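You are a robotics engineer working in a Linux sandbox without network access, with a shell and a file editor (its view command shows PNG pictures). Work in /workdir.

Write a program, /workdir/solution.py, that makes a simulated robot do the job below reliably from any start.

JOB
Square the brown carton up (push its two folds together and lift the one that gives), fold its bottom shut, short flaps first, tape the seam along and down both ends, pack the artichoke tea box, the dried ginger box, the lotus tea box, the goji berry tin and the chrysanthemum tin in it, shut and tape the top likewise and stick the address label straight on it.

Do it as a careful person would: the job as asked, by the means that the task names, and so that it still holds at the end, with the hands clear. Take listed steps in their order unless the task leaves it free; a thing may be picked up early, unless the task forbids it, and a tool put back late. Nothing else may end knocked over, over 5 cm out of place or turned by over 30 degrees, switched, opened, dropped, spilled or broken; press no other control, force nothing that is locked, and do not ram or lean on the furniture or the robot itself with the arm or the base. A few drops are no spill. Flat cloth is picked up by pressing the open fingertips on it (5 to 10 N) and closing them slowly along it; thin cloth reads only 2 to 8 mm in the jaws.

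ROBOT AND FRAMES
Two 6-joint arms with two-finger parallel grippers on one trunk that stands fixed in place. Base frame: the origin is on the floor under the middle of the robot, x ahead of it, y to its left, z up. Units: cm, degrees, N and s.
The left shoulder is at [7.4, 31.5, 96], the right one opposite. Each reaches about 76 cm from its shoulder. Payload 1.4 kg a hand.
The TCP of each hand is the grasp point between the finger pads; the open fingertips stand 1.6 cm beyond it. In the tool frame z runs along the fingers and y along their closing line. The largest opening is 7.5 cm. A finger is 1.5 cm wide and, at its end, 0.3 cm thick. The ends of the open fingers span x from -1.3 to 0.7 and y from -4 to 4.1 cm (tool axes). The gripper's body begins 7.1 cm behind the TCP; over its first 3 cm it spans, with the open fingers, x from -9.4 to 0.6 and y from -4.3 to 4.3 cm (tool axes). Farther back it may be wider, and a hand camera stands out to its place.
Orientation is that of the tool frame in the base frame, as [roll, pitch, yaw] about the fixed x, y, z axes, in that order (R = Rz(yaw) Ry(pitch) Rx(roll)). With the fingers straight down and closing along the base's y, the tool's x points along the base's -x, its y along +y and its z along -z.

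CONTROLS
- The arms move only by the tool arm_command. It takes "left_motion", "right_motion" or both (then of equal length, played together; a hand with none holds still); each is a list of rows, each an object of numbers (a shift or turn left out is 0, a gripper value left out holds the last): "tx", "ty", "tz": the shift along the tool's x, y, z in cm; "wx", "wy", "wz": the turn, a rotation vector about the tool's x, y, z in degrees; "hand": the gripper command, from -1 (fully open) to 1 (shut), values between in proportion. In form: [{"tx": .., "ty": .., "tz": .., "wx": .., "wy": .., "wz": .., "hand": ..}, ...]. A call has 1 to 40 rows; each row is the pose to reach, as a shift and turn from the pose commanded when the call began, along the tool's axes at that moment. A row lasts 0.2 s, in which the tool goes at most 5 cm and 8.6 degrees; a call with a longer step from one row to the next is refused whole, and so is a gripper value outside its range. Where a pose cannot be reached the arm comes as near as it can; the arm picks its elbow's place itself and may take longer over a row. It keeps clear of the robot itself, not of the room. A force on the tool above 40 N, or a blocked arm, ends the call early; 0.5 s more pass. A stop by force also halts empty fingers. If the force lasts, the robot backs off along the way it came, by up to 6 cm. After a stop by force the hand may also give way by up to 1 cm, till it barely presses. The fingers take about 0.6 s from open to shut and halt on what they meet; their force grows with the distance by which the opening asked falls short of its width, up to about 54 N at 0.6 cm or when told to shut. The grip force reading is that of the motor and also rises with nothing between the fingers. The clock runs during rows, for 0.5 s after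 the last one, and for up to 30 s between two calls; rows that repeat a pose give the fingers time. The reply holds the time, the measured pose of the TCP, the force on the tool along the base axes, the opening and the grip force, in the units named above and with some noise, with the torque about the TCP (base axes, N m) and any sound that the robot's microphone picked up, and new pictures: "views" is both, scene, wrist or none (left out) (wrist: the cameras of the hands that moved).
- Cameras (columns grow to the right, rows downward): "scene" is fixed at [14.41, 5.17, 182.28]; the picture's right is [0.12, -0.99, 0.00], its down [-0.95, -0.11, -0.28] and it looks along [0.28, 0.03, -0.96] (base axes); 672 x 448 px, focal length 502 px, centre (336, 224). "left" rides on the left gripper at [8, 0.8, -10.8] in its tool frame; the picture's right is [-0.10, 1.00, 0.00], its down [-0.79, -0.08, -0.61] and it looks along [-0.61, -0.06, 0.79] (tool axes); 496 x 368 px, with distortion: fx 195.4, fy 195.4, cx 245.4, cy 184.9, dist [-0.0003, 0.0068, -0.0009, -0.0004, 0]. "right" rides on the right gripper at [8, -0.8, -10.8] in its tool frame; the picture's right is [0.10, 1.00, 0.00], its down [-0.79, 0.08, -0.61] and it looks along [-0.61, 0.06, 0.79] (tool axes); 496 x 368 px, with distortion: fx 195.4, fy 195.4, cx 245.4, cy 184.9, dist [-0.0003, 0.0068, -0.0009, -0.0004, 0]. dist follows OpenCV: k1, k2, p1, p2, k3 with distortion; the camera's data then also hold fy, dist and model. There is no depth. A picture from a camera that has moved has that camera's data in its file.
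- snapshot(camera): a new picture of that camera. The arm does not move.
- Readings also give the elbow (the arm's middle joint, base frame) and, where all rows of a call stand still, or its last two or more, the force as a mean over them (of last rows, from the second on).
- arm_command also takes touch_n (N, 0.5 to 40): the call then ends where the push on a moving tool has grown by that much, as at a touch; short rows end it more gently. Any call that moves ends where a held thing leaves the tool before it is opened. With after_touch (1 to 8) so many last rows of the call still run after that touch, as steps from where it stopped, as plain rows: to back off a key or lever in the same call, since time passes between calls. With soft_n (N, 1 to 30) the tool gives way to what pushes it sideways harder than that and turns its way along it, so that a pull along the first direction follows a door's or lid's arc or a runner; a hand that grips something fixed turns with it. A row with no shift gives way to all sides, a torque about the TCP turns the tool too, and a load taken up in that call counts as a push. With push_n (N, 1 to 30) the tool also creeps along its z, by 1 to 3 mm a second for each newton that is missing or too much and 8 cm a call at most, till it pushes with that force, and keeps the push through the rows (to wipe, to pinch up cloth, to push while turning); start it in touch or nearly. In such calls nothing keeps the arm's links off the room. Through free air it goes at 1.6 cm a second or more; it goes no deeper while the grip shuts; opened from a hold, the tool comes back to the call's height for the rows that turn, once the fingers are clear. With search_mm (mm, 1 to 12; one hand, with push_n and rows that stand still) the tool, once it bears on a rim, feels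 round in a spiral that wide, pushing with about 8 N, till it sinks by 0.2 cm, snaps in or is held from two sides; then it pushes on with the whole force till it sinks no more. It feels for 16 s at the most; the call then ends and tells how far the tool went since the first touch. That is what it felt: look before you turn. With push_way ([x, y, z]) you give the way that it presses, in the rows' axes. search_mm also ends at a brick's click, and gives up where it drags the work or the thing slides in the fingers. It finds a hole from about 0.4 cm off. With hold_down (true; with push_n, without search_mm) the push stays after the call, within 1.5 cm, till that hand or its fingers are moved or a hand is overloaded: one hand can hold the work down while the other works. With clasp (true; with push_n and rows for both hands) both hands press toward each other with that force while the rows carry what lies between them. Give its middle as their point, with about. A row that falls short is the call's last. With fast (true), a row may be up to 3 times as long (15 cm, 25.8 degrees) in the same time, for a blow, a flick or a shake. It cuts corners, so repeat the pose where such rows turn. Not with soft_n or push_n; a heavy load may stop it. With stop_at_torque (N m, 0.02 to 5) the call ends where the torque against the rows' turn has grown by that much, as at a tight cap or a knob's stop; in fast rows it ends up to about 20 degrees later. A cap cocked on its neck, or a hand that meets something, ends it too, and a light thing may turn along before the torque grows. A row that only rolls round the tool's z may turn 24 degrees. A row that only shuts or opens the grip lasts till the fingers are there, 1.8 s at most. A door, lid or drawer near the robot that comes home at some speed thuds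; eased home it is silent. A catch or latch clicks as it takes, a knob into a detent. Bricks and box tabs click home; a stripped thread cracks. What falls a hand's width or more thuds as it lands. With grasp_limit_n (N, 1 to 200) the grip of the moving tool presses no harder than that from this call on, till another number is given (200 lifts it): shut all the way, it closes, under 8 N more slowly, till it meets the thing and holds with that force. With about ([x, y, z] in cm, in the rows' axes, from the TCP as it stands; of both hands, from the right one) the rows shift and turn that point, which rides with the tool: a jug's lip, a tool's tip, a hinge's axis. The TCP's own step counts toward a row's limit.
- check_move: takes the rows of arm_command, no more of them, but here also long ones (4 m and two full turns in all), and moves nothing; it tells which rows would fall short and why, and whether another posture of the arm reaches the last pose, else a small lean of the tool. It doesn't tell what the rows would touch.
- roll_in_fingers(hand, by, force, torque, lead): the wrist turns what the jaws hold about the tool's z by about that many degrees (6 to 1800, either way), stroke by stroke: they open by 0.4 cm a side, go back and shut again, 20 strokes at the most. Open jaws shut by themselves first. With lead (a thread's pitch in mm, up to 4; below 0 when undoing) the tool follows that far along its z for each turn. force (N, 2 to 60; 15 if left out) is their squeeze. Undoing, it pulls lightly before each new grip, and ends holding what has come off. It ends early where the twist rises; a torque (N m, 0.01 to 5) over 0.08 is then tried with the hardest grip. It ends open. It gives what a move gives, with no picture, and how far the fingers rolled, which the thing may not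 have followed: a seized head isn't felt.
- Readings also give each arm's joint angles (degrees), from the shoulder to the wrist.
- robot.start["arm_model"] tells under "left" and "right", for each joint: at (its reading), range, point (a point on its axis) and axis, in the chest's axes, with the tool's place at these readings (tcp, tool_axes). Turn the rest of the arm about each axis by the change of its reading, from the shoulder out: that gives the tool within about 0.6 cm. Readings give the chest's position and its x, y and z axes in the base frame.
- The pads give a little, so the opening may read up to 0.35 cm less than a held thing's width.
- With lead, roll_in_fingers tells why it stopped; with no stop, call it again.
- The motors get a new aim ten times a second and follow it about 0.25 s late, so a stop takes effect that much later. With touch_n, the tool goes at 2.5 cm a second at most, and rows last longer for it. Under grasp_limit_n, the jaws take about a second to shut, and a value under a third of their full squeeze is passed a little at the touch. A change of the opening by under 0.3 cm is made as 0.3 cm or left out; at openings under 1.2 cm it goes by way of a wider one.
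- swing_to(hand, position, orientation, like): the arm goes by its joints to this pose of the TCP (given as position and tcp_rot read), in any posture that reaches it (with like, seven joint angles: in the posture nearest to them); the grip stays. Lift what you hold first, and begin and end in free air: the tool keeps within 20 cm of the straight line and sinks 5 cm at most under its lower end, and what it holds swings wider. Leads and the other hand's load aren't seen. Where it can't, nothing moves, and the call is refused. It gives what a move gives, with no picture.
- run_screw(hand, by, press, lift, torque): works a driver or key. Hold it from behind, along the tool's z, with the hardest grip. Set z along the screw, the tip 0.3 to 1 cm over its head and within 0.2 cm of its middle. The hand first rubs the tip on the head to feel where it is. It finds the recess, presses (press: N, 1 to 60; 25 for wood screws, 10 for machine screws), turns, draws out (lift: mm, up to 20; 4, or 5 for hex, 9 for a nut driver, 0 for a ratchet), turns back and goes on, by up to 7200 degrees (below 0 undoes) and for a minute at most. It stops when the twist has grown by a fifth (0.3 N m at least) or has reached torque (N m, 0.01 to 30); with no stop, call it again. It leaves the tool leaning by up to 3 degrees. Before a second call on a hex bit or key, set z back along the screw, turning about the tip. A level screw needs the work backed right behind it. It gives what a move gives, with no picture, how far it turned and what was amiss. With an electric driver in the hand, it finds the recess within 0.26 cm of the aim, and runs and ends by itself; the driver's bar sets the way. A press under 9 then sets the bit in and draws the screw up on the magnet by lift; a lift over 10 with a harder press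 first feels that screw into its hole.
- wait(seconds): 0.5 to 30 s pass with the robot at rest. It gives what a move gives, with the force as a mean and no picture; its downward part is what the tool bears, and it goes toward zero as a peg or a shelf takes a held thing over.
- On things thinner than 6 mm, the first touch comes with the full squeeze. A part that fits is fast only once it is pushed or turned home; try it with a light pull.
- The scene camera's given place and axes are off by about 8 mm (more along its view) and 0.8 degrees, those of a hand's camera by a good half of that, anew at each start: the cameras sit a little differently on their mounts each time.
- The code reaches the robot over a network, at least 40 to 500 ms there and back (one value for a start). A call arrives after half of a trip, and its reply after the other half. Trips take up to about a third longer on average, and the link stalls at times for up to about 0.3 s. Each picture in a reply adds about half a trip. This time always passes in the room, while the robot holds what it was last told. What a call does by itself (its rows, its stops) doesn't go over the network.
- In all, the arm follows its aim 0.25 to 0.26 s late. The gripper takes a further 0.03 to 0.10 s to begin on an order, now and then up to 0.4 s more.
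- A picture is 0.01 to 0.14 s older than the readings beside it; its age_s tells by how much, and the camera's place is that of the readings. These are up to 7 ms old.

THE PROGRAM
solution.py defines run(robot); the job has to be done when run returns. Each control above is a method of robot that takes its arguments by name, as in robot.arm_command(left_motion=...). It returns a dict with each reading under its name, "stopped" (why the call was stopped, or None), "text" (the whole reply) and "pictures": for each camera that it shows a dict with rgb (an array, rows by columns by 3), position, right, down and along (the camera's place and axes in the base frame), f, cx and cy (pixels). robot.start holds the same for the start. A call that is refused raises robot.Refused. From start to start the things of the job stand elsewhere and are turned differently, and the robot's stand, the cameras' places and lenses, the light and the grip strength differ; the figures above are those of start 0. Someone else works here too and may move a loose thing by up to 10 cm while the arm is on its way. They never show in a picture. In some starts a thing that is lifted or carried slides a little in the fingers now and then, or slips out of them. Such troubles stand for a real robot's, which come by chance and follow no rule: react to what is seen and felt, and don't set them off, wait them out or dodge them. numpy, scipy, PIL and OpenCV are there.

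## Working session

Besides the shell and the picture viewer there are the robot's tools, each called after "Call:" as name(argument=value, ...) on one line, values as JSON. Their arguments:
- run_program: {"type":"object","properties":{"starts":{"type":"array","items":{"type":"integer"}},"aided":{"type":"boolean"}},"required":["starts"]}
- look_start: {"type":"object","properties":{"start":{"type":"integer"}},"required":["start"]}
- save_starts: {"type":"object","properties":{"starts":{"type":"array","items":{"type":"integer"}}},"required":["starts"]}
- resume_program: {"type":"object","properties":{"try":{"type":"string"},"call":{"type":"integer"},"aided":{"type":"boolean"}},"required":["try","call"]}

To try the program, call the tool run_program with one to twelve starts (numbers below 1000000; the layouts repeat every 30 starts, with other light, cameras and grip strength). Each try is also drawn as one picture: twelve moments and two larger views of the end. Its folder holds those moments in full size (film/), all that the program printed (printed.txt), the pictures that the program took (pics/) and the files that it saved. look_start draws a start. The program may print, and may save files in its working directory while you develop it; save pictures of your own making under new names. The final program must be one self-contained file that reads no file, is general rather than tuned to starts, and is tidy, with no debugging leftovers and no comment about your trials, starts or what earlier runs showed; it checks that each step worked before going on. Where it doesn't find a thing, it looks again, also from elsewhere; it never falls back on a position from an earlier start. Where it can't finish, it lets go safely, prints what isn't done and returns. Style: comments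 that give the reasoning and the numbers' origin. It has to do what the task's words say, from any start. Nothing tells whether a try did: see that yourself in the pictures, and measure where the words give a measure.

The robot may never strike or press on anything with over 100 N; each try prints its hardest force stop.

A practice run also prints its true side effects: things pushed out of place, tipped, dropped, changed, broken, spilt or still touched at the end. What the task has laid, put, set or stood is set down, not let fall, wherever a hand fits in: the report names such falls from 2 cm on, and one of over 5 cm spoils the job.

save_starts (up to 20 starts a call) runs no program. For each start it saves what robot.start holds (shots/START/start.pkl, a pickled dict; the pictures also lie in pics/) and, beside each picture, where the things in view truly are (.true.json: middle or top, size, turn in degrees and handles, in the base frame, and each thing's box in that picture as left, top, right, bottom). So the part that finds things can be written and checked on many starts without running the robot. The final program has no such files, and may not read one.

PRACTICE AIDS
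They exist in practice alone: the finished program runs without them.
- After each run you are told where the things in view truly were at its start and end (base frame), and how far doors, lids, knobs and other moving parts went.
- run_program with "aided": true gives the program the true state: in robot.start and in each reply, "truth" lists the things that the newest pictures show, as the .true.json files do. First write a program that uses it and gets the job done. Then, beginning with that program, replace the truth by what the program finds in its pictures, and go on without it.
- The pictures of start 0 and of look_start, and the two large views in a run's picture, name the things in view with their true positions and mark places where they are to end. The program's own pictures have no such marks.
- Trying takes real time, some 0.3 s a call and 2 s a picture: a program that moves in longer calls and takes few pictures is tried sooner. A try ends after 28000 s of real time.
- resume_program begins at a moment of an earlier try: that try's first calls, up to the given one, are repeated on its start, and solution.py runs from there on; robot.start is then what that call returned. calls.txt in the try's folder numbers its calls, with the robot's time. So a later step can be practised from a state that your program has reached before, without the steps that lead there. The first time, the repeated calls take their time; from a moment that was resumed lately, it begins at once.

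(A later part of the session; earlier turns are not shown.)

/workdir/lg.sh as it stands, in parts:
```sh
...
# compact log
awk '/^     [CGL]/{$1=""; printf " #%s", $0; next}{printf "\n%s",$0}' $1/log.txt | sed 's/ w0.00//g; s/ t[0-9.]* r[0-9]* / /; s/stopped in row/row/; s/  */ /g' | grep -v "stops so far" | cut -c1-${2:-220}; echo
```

```bash
cd /workdir; for s in 29 59; do echo == $s; sed 's/ C (.*//' runs/010_start$s/log.txt | cut -c1-170; done
```

```text
== 29
GRIP 0 -0.2 -19.5
6 grip |l (37.5 34.4 75.3) e0.2 F[-2 0 3] w2.19 (39.8 29.0 76.9) y-88 t1 z(74.0 79.9) (37.7 38.3 76.9)
7 lift |l (36.7 34.7 76.1) e1.3 F[3 3 -6] w2.19 (39.0 29.3 77.4) y-88 t3 z(73.9 80.9) (36.9 38.6 77.7)
8 lift |l (36.7 34.8 79.1) e1.3 F[0 1 -6] w2.19 (39.1 29.4 80.4) y-88 t3 z(76.8 83.9) (37.0 38.7 80.7)
10 lift |l (36.8 34.8 83.1) e1.2 F[2 0 -6] w2.19 (39.2 29.4 84.4) y-88 t3 z(80.8 88.0) (37.1 38.7 84.7)
11 wait |l (36.8 34.8 83.1) e1.2 F[0 0 -5] w2.19 (39.2 29.4 84.4) y-88 t3 z(80.8 88.0) (37.1 38.7 84.8)[0.12, 0.06, -4.85]
GRIP 0 -1 -23.5
17 grip |l (37.5 38.4 74.4) e0.1 F[-1 0 0] w2.19 (40.2 29.3 76.9) y-86 t0 z(74.0 79.8) (37.8 38.5 76.9)
18 lift |l (36.8 38.8 75.2) e1.3 F[0 1 -5] w2.19 (39.7 29.6 77.3) y-86 t3 z(73.6 80.9) (37.3 38.8 77.6)
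19 lift |l (36.9 38.9 78.3) e1.3 F[-2 0 -7] w2.19 (39.7 29.8 80.1) y-86 t3 z(76.3 84.0) (37.3 39.0 80.6)
21 lift |l (36.8 38.7 82.5) e1.1 F[-1 1 -6] w2.19 (39.4 30.1 80.0) y-86 t13 z(73.5 86.5) (37.1 39.1 82.1)
22 wait |l (36.8 38.9 82.4) e1.2 F[0 0 -3] w2.19 (39.4 30.1 80.0) y-86 t13 z(73.4 86.5) (37.1 39.1 82.1)[-0.2, -0.02, -3.54]
GRIP 0 -1 -19.5
28 grip |l (38.2 33.5 74.6) e0.4 F[0 1 2] w2.19 (40.8 28.4 76.9) y-85 t0 z(74.0 79.8) (38.2 37.5 76.9)
29 lift |l (37.2 34.0 75.4) e1.3 F[0 0 -5] w2.19 (39.9 28.9 77.3) y-84 t3 z(73.5 81.0) (37.3 38.0 77.7)
30 lift |l (37.2 34.1 78.2) e1.4 F[0 0 -5] w2.19 (39.9 29.0 80.1) y-84 t4 z(76.2 84.0) (37.3 38.2 80.6)
32 lift |l (37.4 34.1 82.2) e1.3 F[0 1 -7] w2.19 (40.0 29.1 84.1) y-84 t4 z(80.1 88.0) (37.4 38.2 84.6)
33 wait |l (37.4 34.2 82.2) e1.3 F[0 0 -5] w2.19 (40.0 29.1 84.1) y-84 t4 z(80.1 88.0) (37.4 38.2 84.6)[0.04, 0.06, -4.65]
35 over |l (45.7 -8.9 99.9) e4.2 F[1 -1 -3] w2.19 (42.3 -10.0 93.8) y-148 t83 z(77.2 110.4) (45.0 -7.3 102.5)
38 pin |l (45.7 -8.8 99.8) e4.2 F[0 0 -4] w2.19 |r (48.1 -18.0 75.0) e4.1 F[-5 -2 16] (42.2 -10.0 93.8) y-148 t83 z(77.2 110.4) (45.0 -7.3 102.5)
   >> 39 stopped in row 8 (left hand): the force on the tool changed by as much as was as
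39 touch |l (45.7 -9.0 97.3) e0.0 F[0 0 -1] w2.19 (42.4 -10.2 91.4) y-144 t84 z(74.9 108.0) (45.1 -7.4 100.1)
41 draw |l (46.1 -9.4 97.2) e6.2 F[0 0 3] w2.19 (43.3 -11.1 91.4) y-122 t89 z(75.0 107.9) (45.4 -7.6 100.0)
42 draw |l (47.2 -7.6 97.1) e6.3 F[1 -2 3] w2.19 (44.1 -9.6 91.5) y-122 t90 z(75.0 108.0) (46.4 -5.8 99.9)
43 draw |l (48.7 -5.0 97.0) e6.2 F[0 -2 4] w2.19 (45.5 -7.1 91.5) y-122 t90 z(75.0 108.0) (47.9 -3.3 99.9)
44 draw |l (50.3 -2.3 97.0) e6.1 F[1 -3 4] w2.19 (47.1 -4.4 91.5) y-123 t89 z(74.9 108.1) (49.5 -0.6 99.8)
45 draw |l (52.0 0.6 96.9) e5.9 F[0 -1 5] w2.19 (48.8 -1.5 91.5) y-123 t89 z(74.9 108.0) (51.2 2.4 99.8)
48 up |l (52.7 3.0 97.1) e3.5 F[-2 1 -5] w2.19 (49.1 1.3 91.3) y-139 t84 z(74.6 108.0) (52.0 4.6 99.8)
50 tip-15 |l (48.0 -4.5 95.6) e3.9 F[-4 3 -2] w2.19 (45.9 -3.2 88.7) y84 t83 z(72.1 105.4) (46.5 -4.4 98.1)
52 tip-35 |l (46.2 -7.7 91.8) e3.9 F[-3 4 -2] w2.19 (45.3 -4.6 85.2) y68 t83 z(68.8 101.6) (44.2 -8.5 93.8)
54 tip-50 |l (46.1 -8.2 90.1) e3.1 F[-1 2 -2] w2.19 (46.2 -4.1 84.0) y62 t84 z(69.0 99.0) (43.7 -9.5 91.4)
56 tip-50 |l (48.2 -4.8 90.2) e3.9 F[0 -2 -5] w2.19 (47.9 -0.8 84.1) y64 t83 z(69.0 99.2) (45.6 -6.2 91.5)
58 tip-30 |l (51.9 1.7 100.4) e4.8 F[2 -3 -8] w2.19 (50.2 4.0 93.7) y74 t82 z(76.9 110.4) (49.9 0.9 102.6)
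['brown carton', 'artichoke tea box', 'inside', 'dried ginger box', 'lotus tea box', 'goji berry tin', 'chrysanthemum tin', 'address label', 'right bottom flap', 'back bo
== 59
GRIP 30 -1 -19.5
6 grip |l (37.5 33.9 74.9) e0.5 F[-2 -1 3] w2.18 (40.1 28.8 77.0) y-88 t2 z(73.7 80.4) (38.0 38.1 76.8)
7 lift |l (37.4 34.4 75.2) e1.4 F[4 2 -6] w2.18 (40.0 29.2 77.0) y-88 t1 z(73.9 80.1) (37.8 38.5 77.1)
8 lift |l (37.2 34.5 77.8) e1.9 F[1 0 -6] w2.18 (39.7 29.4 79.4) y-88 t2 z(75.9 82.9) (37.6 38.7 79.8)
10 lift |l (37.1 34.5 81.8) e1.9 F[-2 -1 -5] w2.18 (39.6 29.4 83.4) y-88 t2 z(79.9 87.0) (37.6 38.7 83.7)
11 wait |l (37.1 34.5 81.8) e1.9 F[0 0 -4] w2.18 (39.6 29.4 83.4) y-88 t2 z(79.9 87.0) (37.6 38.7 83.7)[-0.02, -0.21, -4.9]
GRIP 0 -1 -18
17 grip |l (38.0 32.7 74.5) e0.2 F[-1 0 1] w2.18 (40.2 29.0 76.9) y-88 t1 z(74.0 79.9) (38.2 38.2 76.9)
18 lift |l (37.1 33.2 75.4) e1.4 F[-1 0 -5] w2.18 (39.5 29.4 77.5) y-88 t3 z(73.8 81.2) (37.4 38.7 77.9)
19 lift |l (37.0 33.2 78.3) e1.5 F[-1 0 -6] w2.18 (39.4 29.4 80.4) y-88 t3 z(76.7 84.1) (37.3 38.7 80.8)
21 lift |l (37.3 33.4 82.2) e1.4 F[3 0 -6] w2.18 (39.6 29.5 84.4) y-88 t3 z(80.7 88.1) (37.5 38.7 84.8)
22 wait |l (37.3 33.4 82.2) e1.4 F[1 0 -5] w2.18 (39.6 29.5 84.4) y-88 t3 z(80.7 88.1) (37.5 38.7 84.8)[0.49, -0.15, -5.0]
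GRIP 15 -1 -19.5
28 grip |l (38.0 33.9 74.7) e0.4 F[-2 0 4] w2.18 (40.7 29.2 76.9) y-84 t1 z(73.9 80.0) (38.0 38.4 76.9)
29 lift |l (37.4 34.4 75.2) e1.2 F[2 -1 -5] w2.18 (40.2 29.6 77.2) y-85 t3 z(73.6 80.8) (37.6 38.8 77.5)
30 lift |l (37.2 34.5 78.2) e1.4 F[-1 0 -6] w2.18 (40.0 29.8 80.0) y-84 t3 z(76.2 83.8) (37.3 38.9 80.5)
32 lift |l (37.4 34.6 82.0) e1.5 F[5 2 -6] w2.18 (40.1 30.0 83.9) y-84 t4 z(80.0 87.7) (37.5 39.1 84.4)
33 wait |l (37.4 34.7 82.0) e1.5 F[0 0 -5] w2.18 (40.1 30.0 83.9) y-84 t4 z(80.0 87.8) (37.5 39.1 84.4)[0.5, 0.06, -4.9]
35 over |l (45.4 -8.9 99.2) e4.5 F[3 -4 -4] w2.18 (41.5 -9.6 94.2) y-152 t81 z(77.5 110.8) (44.6 -6.9 102.7)
38 pin |l (45.5 -8.9 99.2) e4.4 F[2 -2 -4] w2.18 |r (48.2 -18.0 75.0) e4.1 F[-3 -2 15] (41.6 -9.6 94.2) y-151 t81 z(77.6 110.9) (44.6 -6.9 102.8)
   >> 39 stopped in row 10 (left hand): the force on the tool changed by as much as was a
39 touch |l (45.3 -8.6 96.3) e0.0 F[-1 1 0] w2.18 (41.6 -9.6 91.5) y-144 t84 z(74.8 108.1) (44.4 -6.6 100.0)
41 draw |l (45.9 -9.3 96.2) e6.1 F[-1 1 8] w2.18 (42.5 -10.5 91.5) y-128 t88 z(74.9 108.0) (44.9 -7.1 100.0)
42 draw |l (47.0 -7.8 96.2) e6.3 F[0 -2 5] w2.18 (43.4 -9.2 91.5) y-126 t89 z(74.9 108.1) (46.0 -5.5 99.9)
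43 draw |l (48.5 -5.2 96.1) e6.1 F[1 -2 5] w2.18 (44.8 -6.8 91.5) y-126 t88 z(74.9 108.1) (47.4 -3.0 99.8)
44 draw |l (49.9 -2.5 96.0) e6.0 F[1 -4 6] w2.18 (46.3 -4.1 91.5) y-126 t88 z(74.9 108.1) (48.9 -0.3 99.8)
45 draw |l (51.7 0.4 95.9) e5.7 F[-1 -1 6] w2.18 (48.1 -1.2 91.5) y-126 t88 z(74.8 108.1) (50.7 2.7 99.7)
48 up |l (52.3 3.1 96.1) e3.5 F[0 0 -5] w2.18 (48.4 1.8 91.3) y-141 t83 z(74.6 108.0) (51.4 5.1 99.7)
50 tip-15 |l (47.7 -4.2 94.7) e3.9 F[-1 0 -4] w2.18 (45.0 -2.8 88.8) y87 t82 z(72.2 105.5) (45.8 -4.0 98.2)
52 tip-35 |l (46.2 -7.5 91.4) e3.3 F[-4 5 -2] w2.18 (44.7 -4.7 85.6) y68 t83 z(69.2 102.1) (43.6 -8.5 94.3)
54 tip-50 |l (46.3 -7.9 89.5) e2.8 F[0 0 -1] w2.18 (45.7 -4.1 84.1) y63 t84 z(69.0 99.1) (43.3 -9.5 91.5)
56 tip-50 |l (48.2 -4.5 89.8) e3.4 F[1 -3 -6] w2.18 (47.3 -0.9 84.3) y64 t83 z(69.3 99.4) (45.0 -6.3 91.8)
58 tip-30 |l (51.6 1.8 100.0) e4.3 F[-1 0 -5] w2.18 (49.4 3.9 94.1) y74 t82 z(77.4 110.9) (49.0 0.8 103.1)
['brown carton', 'artichoke tea box', 'inside', 'dried ginger box', 'lotus tea box', 'goji berry tin', 'chrysanthemum tin', 'address label', 'front bottom flap', 'left bo
```

```bash
cd /workdir; for s in 89 119 149 179; do echo == $s; grep -v '>>.*touch' runs/010_start$s/log.txt | sed 's/ bw=[0-9]*//' | cut -c1-175; done
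```

```text
== 89
   >> 5 stopped in row 5 (left hand): the force on the tool changed by as much as was as
   >> 6 stopped in row 5 (right hand): the force on the tool changed by as much as was a
TRY (18, 30, 0, 22, 45, 0, 3) (45.6 13.7 74.6) (45.3 -26.6 74.3)
9 f6 |l (44.8 9.8 75.7) e0.4 F[3 1 -2] |r (44.3 -23.1 74.8) e0.4 F[0 0 -2] 
10 f10 |l (44.6 8.0 76.6) e0.3 F[-1 0 0] |r (43.4 -21.6 78.2) e0.5 F[2 -1 -3] C (46.9 3.1 74.2) y-92 t0 lw=2
   >> 15 stopped in row 4 (left hand): the force on the tool changed by as much as was as
   >> 16 stopped in row 6 (right hand): the force on the tool changed by as much as was a
TRY (18, 30, 0, 22, 20, 0, 3) (46.0 15.6 75.1) (45.6 -24.2 74.1)
19 f6 |l (44.9 12.3 76.0) e0.5 F[-3 0 1] |r (45.0 -20.7 74.6) e0.7 F[0 -1 0] 
20 f10 |l (44.6 10.4 76.8) e0.4 F[1 1 -2] |r (44.3 -18.4 77.8) e0.7 F[0 0 -2] C (45.6 6.1 74.2) y-91 t0 lw=2
   >> 25 stopped in row 3 (left hand): the force on the tool changed by as much as was as
   >> 26 stopped in row 5 (right hand): the force on the tool changed by as much as was a
TRY (18, 36, 0, 22, 60, 0, 3) (45.5 18.0 76.9) (43.7 -21.2 74.4)
29 f6 |l (43.3 15.3 77.6) e0.4 F[-2 0 1] |r (43.5 -19.3 74.5) e1.0 F[0 -2 0] 
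30 f10 |l (42.9 13.8 78.4) e0.4 F[0 0 0] |r (42.8 -18.1 77.7) e1.1 F[0 -2 1] C (45.2 7.2 75.3) y-92 t6 lw=2
   >> 35 stopped in row 3 (left hand): the force on the tool changed by as much as was as
   >> 36 stopped in row 5 (right hand): the force on the tool changed by as much as was a
TRY (18, 10, 0, 22, 45, 0, 5) (44.0 19.5 75.4) (43.9 -20.4 74.2)
39 f6 |l (43.8 15.3 76.1) e0.3 F[1 0 -1] |r (43.2 -18.2 74.5) e1.2 F[0 -2 2] 
40 f10 |l (43.7 13.3 76.7) e0.4 F[-2 1 0] |r (42.2 -16.8 79.8) e1.3 F[0 -2 -2] C (44.6 8.4 75.9) y-93 t9 lw=2
   >> 45 stopped in row 3 (left hand): the force on the tool changed by as much as was as
   >> 46 stopped in row 5 (right hand): the force on the tool changed by as much as was a
TRY (18, 30, 0.1, 22, 45, 0.5, 1.5) (44.8 19.9 77.1) (43.1 -19.1 74.2)
49 f6 |l (42.4 17.3 78.0) e0.3 F[2 1 -1] |r (42.3 -16.9 74.9) e1.1 F[-3 -1 1] 
50 f10 |l (42.1 15.8 78.7) e0.4 F[-1 0 1] |r (41.5 -14.9 77.3) e0.5 F[2 -1 -1] C (43.8 10.0 74.2) y-96 t0 lw=2
== 119
   >> 5 stopped in row 5 (left hand): the force on the tool changed by as much as was as
   >> 6 stopped in row 6 (right hand): the force on the tool changed by as much as was a
TRY (18, 5, 0, 22, 5, 0, 1.5) (45.2 13.5 74.4) (45.5 -26.3 74.0)
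9 f6 |l (45.5 11.6 74.8) e3.1 F[-2 7 0] |r (45.3 -24.9 74.0) e2.7 F[2 -6 0] 
   >> 13 stopped in row 4 (left hand): the arm was blocked (hand on something outside); t
13 f30 |l (44.8 12.5 74.7) e0.0 F[-1 1 1] |r (44.8 -25.6 75.2) e0.0 F[-2 0 2] C (46.8 1.0 74.2) y-90 t0 lw=2
   >> 14 
   >> 15 
   >> 16 
   >> 17 
   >> 18 stopped in row 6 (left hand): the force on the tool changed by as much as was as
   >> 19 stopped in row 5 (right hand): the force on the tool changed by as much as was a
TRY (18, 15, 0, 22, 15, 0, 2) (46.2 11.8 74.5) (45.7 -25.2 74.8)
   >> 20 
   >> 21 
   >> 22 
22 f6 |l (45.2 11.7 74.5) e2.9 F[-1 7 -1] |r (44.8 -24.8 74.7) e2.5 F[-3 -4 0] 
   >> 23 
   >> 24 
24 f18 |l (45.1 11.2 74.6) e9.3 F[-6 17 1] |r (44.9 -24.2 76.9) e7.8 F[0 -16 1] C (46.8 1.0 74.2) y-90 t0 lw=10
   >> 25 
25 th35 |l (45.0 12.0 74.4) e2.1 F[-1 4 1] |r (45.2 -22.8 82.8) e2.3 F[3 -4 0] C (46.8 1.0 74.2) y-90 t0 lw=25
   >> 26 
26 th55 |l (45.0 12.0 74.4) e2.1 F[-1 4 0] |r (45.5 -18.4 86.7) e1.8 F[4 -3 0] C (46.8 1.0 74.2) y-90 t0 lw=55
   >> 27 
27 th70 |l (45.0 12.0 74.4) e2.1 F[0 2 -1] |r (45.3 -14.1 88.9) e1.0 F[0 -2 0] C (46.8 1.0 74.2) y-90 t0 lw=74
   >> 28 
28 th85 |l (45.0 12.0 74.4) e2.1 F[0 3 -1] |r (45.8 -11.2 90.0) e1.9 F[-3 -5 0] C (46.8 1.0 74.2) y-90 t0 lw=90
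   >> 30 
   >> 31 
31 alone |l (28.6 40.0 98.5) e0.1 F[3 1 1] |r (45.1 -9.8 90.1) e0.6 F[-1 -1 0] C (46.8 5.6 77.1) y-90 t15 fbf=1 lw=34 rw=34
   >> 32 
32 rel |l (28.6 39.9 98.5) e0.1 F[0 -1 0] |r (45.3 -25.6 85.3) e0.1 F[-2 1 0] C (46.8 5.6 77.1) y-90 t15 fbf=1 rw=34
== 149
   >> 5 stopped in row 5 (left hand): the force on the tool changed by as much as was as
   >> 6 stopped in row 5 (right hand): the force on the tool changed by as much as was a
TRY (18, 30, 0.1, 22, 45, 0.5, 1.5) (45.6 13.6 74.6) (45.2 -26.7 74.3)
9 f6 |l (44.7 10.0 75.6) e0.7 F[1 1 -1] |r (44.4 -23.2 75.4) e0.4 F[2 -1 -1] 
10 f10 |l (44.3 8.1 76.4) e0.7 F[-1 0 -1] |r (43.5 -21.5 77.7) e0.2 F[3 -1 -3] C (47.4 2.6 74.2) y-93 t0 lw=2
   >> 15 stopped in row 4 (left hand): the force on the tool changed by as much as was as
   >> 16 stopped in row 5 (right hand): the force on the tool changed by as much as was a
TRY (18, 36, 0, 22, 45, 0.3, 3) (46.3 15.2 75.4) (45.8 -24.9 74.3)
19 f6 |l (45.2 11.8 76.4) e0.4 F[-1 0 -1] |r (45.0 -21.5 75.4) e0.3 F[3 -1 -2] 
20 f10 |l (44.8 10.1 77.2) e0.3 F[1 0 0] |r (44.0 -20.1 78.8) e0.4 F[5 -2 -2] C (47.8 4.3 74.2) y-95 t0 lw=2
   >> 25 stopped in row 3 (left hand): the force on the tool changed by as much as was as
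   >> 26 stopped in row 3 (right hand): the force on the tool changed by as much as was a
TRY (18, 36, 0, 22, 45, 0.6, 3) (47.1 16.5 76.1) (46.6 -23.2 75.6)
29 f6 |l (45.6 13.3 76.9) e0.3 F[1 -1 0] |r (45.2 -19.9 76.9) e0.3 F[1 0 -1] 
30 f10 |l (45.1 11.7 77.8) e0.3 F[0 0 0] |r (44.4 -18.3 80.3) e0.4 F[-3 1 -1] C (47.8 4.3 74.2) y-95 t0 lw=2
   >> 35 stopped in row 2 (left hand): the force on the tool changed by as much as was as
   >> 36 stopped in row 3 (right hand): the force on the tool changed by as much as was a
TRY (18, 30, 0.1, 22, 45, 0.5, 1.5) (46.4 16.9 75.6) (46.4 -23.3 75.5)
39 f6 |l (45.7 13.3 76.5) e0.5 F[-6 0 1] |r (45.2 -19.8 76.7) e0.3 F[-4 1 2] 
40 f10 |l (45.2 11.4 77.3) e0.5 F[0 0 -1] |r (44.5 -18.3 78.7) e0.4 F[5 -2 -3] C (47.8 4.3 74.2) y-95 t0 lw=2
== 179
7 at |r (53.7 -31.5 81.1) e0.3 F[-1 1 0] w2.97 (57.7 -31.5 81.5) y-90 t0 z(81.4 81.6) 
10 grip |r (54.0 -31.5 81.9) e1.0 F[-1 0 2] (57.9 -31.5 82.4) y-89 t3 z(81.5 83.2) 
11 pull |r (51.7 -31.4 81.6) e0.3 F[0 0 -1] (55.3 -31.1 82.8) y-89 t27 z(80.9 84.6) 
13 pull |r (48.4 -31.4 82.0) e0.4 F[1 0 -2] (52.4 -31.2 82.2) y-89 t4 z(81.1 83.2) 
15 pull |r (43.5 -31.5 83.5) e0.4 F[1 0 0] (46.8 -31.5 81.5) y-89 t34 z(78.3 84.7) 
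18 carry |r (47.2 -19.7 87.2) e0.1 F[-3 -1 -1] (50.0 -19.0 84.7) y-74 t42 z(80.9 88.6) 
21 down |r (47.1 -19.6 80.1) e0.2 F[-1 0 1] (50.4 -18.6 78.4) y-73 t33 z(75.3 81.5) 
23 down |r (47.2 -19.5 77.2) e0.2 F[1 -1 4] (51.0 -18.4 76.9) y-73 t15 z(75.3 78.6) 
25 down |r (47.3 -19.5 76.0) e0.4 F[0 0 1] (51.3 -18.3 76.3) y-74 t4 z(75.1 77.4) 
28 open |r (47.4 -19.6 76.0) e0.3 F[-1 -1 2] w1.50 (51.1 -18.4 76.0) y-74 t6 z(75.3 76.7) 
30 back |r (43.3 -22.5 77.0) e0.2 F[1 1 -3] w1.50 (46.7 -20.4 76.4) y-65 t15 z(75.3 77.6) 
```

```bash
cd /workdir; P=runs/010_start29/pics; ls $P | grep png | tr '\n' ' '; python3 - <<'E'
import cv2,glob,numpy as np
F=[f for f in sorted(glob.glob('/workdir/runs/010_start29/pics/*right.png'))]
F=[F[i] for i in (1,2,5,6,7,8,9,10,11,12,13)]
ims=[]
for f in F:
    im=cv2.imread(f)[::-1,::-1].copy(); cv2.putText(im,f[-13:-4],(3,14),0,.5,(0,255,255)); ims.append(im)
s=cv2.imread(sorted(glob.glob('/workdir/runs/010_start29/pics/*scene.png'))[-1]); ims.append(cv2.resize(s[60:244,200:448],(496,368),interpolation=cv2.INTER_CUBIC))
cv2.imwrite('/workdir/tmp/a.png',np.vstack([np.hstack(ims[i:i+4]) for i in(0,4,8)]))
E
```

```text
000_left.png 000_right.png 000_scene.png 004_right.png 011_right.png 025_right.png 038_right.png 048_right.png 050_right.png 058_right.png 059_scene.png 061_right.png 064_right.png 066_right.png 068_right.png 070_right.png 073_right.png 074_scene.png 
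```

View /workdir/tmp/a.png

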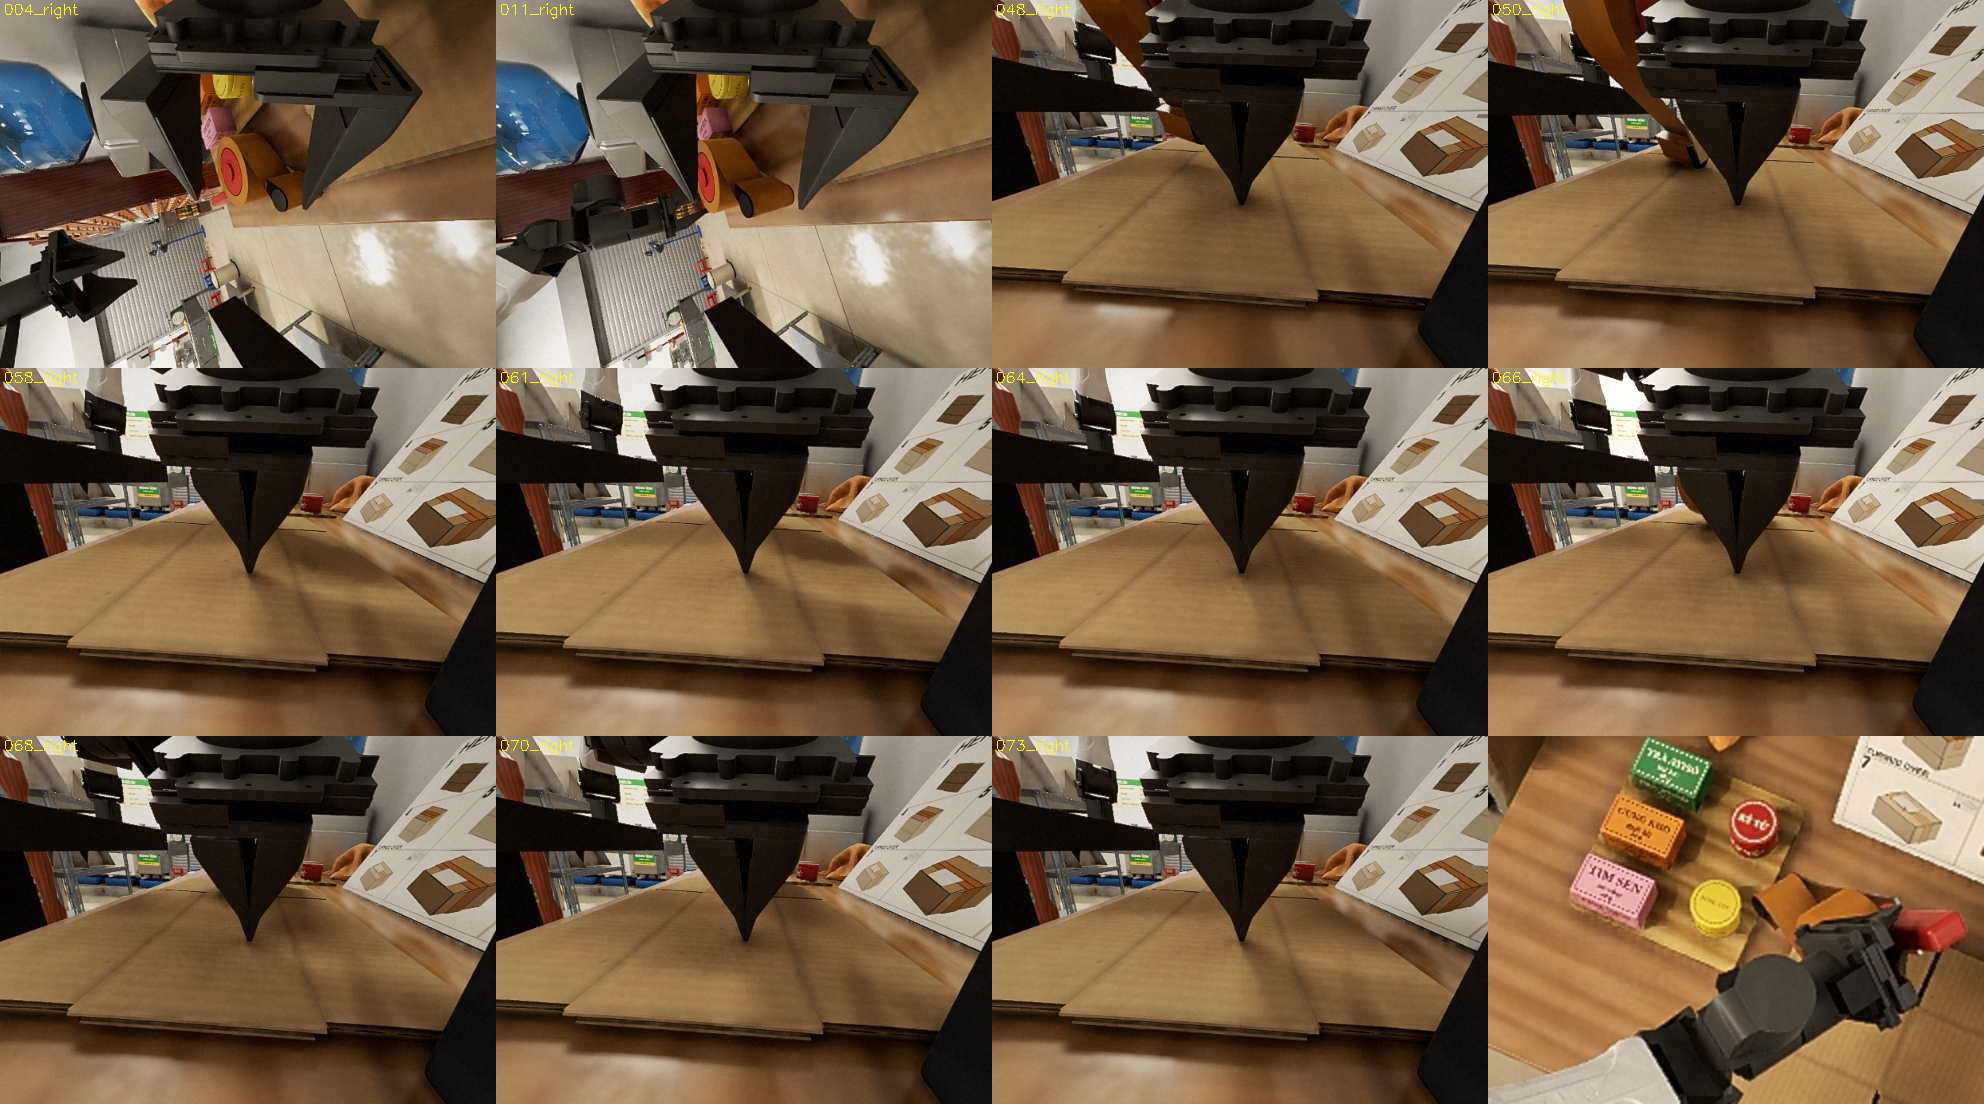

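```bash
cd /workdir; wc -l src/*.py exp/*.py tmp/*.py; ls runs
```

```text
  152 src/a_geom.py
   96 src/b_move.py
   51 src/x_base.py
   81 src/x_move.py
   48 src/z_dev.py
   38 exp/e1.py
   31 exp/e2.py
   36 exp/e3.py
   36 exp/e4.py
  107 exp/e5.py
  103 exp/e6.py
   24 tmp/camerr.py
   85 tmp/fake.py
   15 tmp/mo.py
    8 tmp/mont.py
   14 tmp/ov.py
   43 tmp/pnp.py
   31 tmp/reach.py
   20 tmp/rect.py
   24 tmp/stats.py
   14 tmp/sync.py
    6 tmp/t1.py
 1063 total
003_start0
004_start29
005_start12
005_start26
005_start27
005_start29
006_start12
006_start26
006_start27
006_start29
007_start12
007_start26
007_start27
007_start29
009_start119
009_start149
009_start179
009_start209
009_start239
009_start269
009_start29
009_start299
009_start329
009_start359
009_start59
009_start89
010_start119
010_start149
010_start179
010_start29
010_start59
010_start89
```

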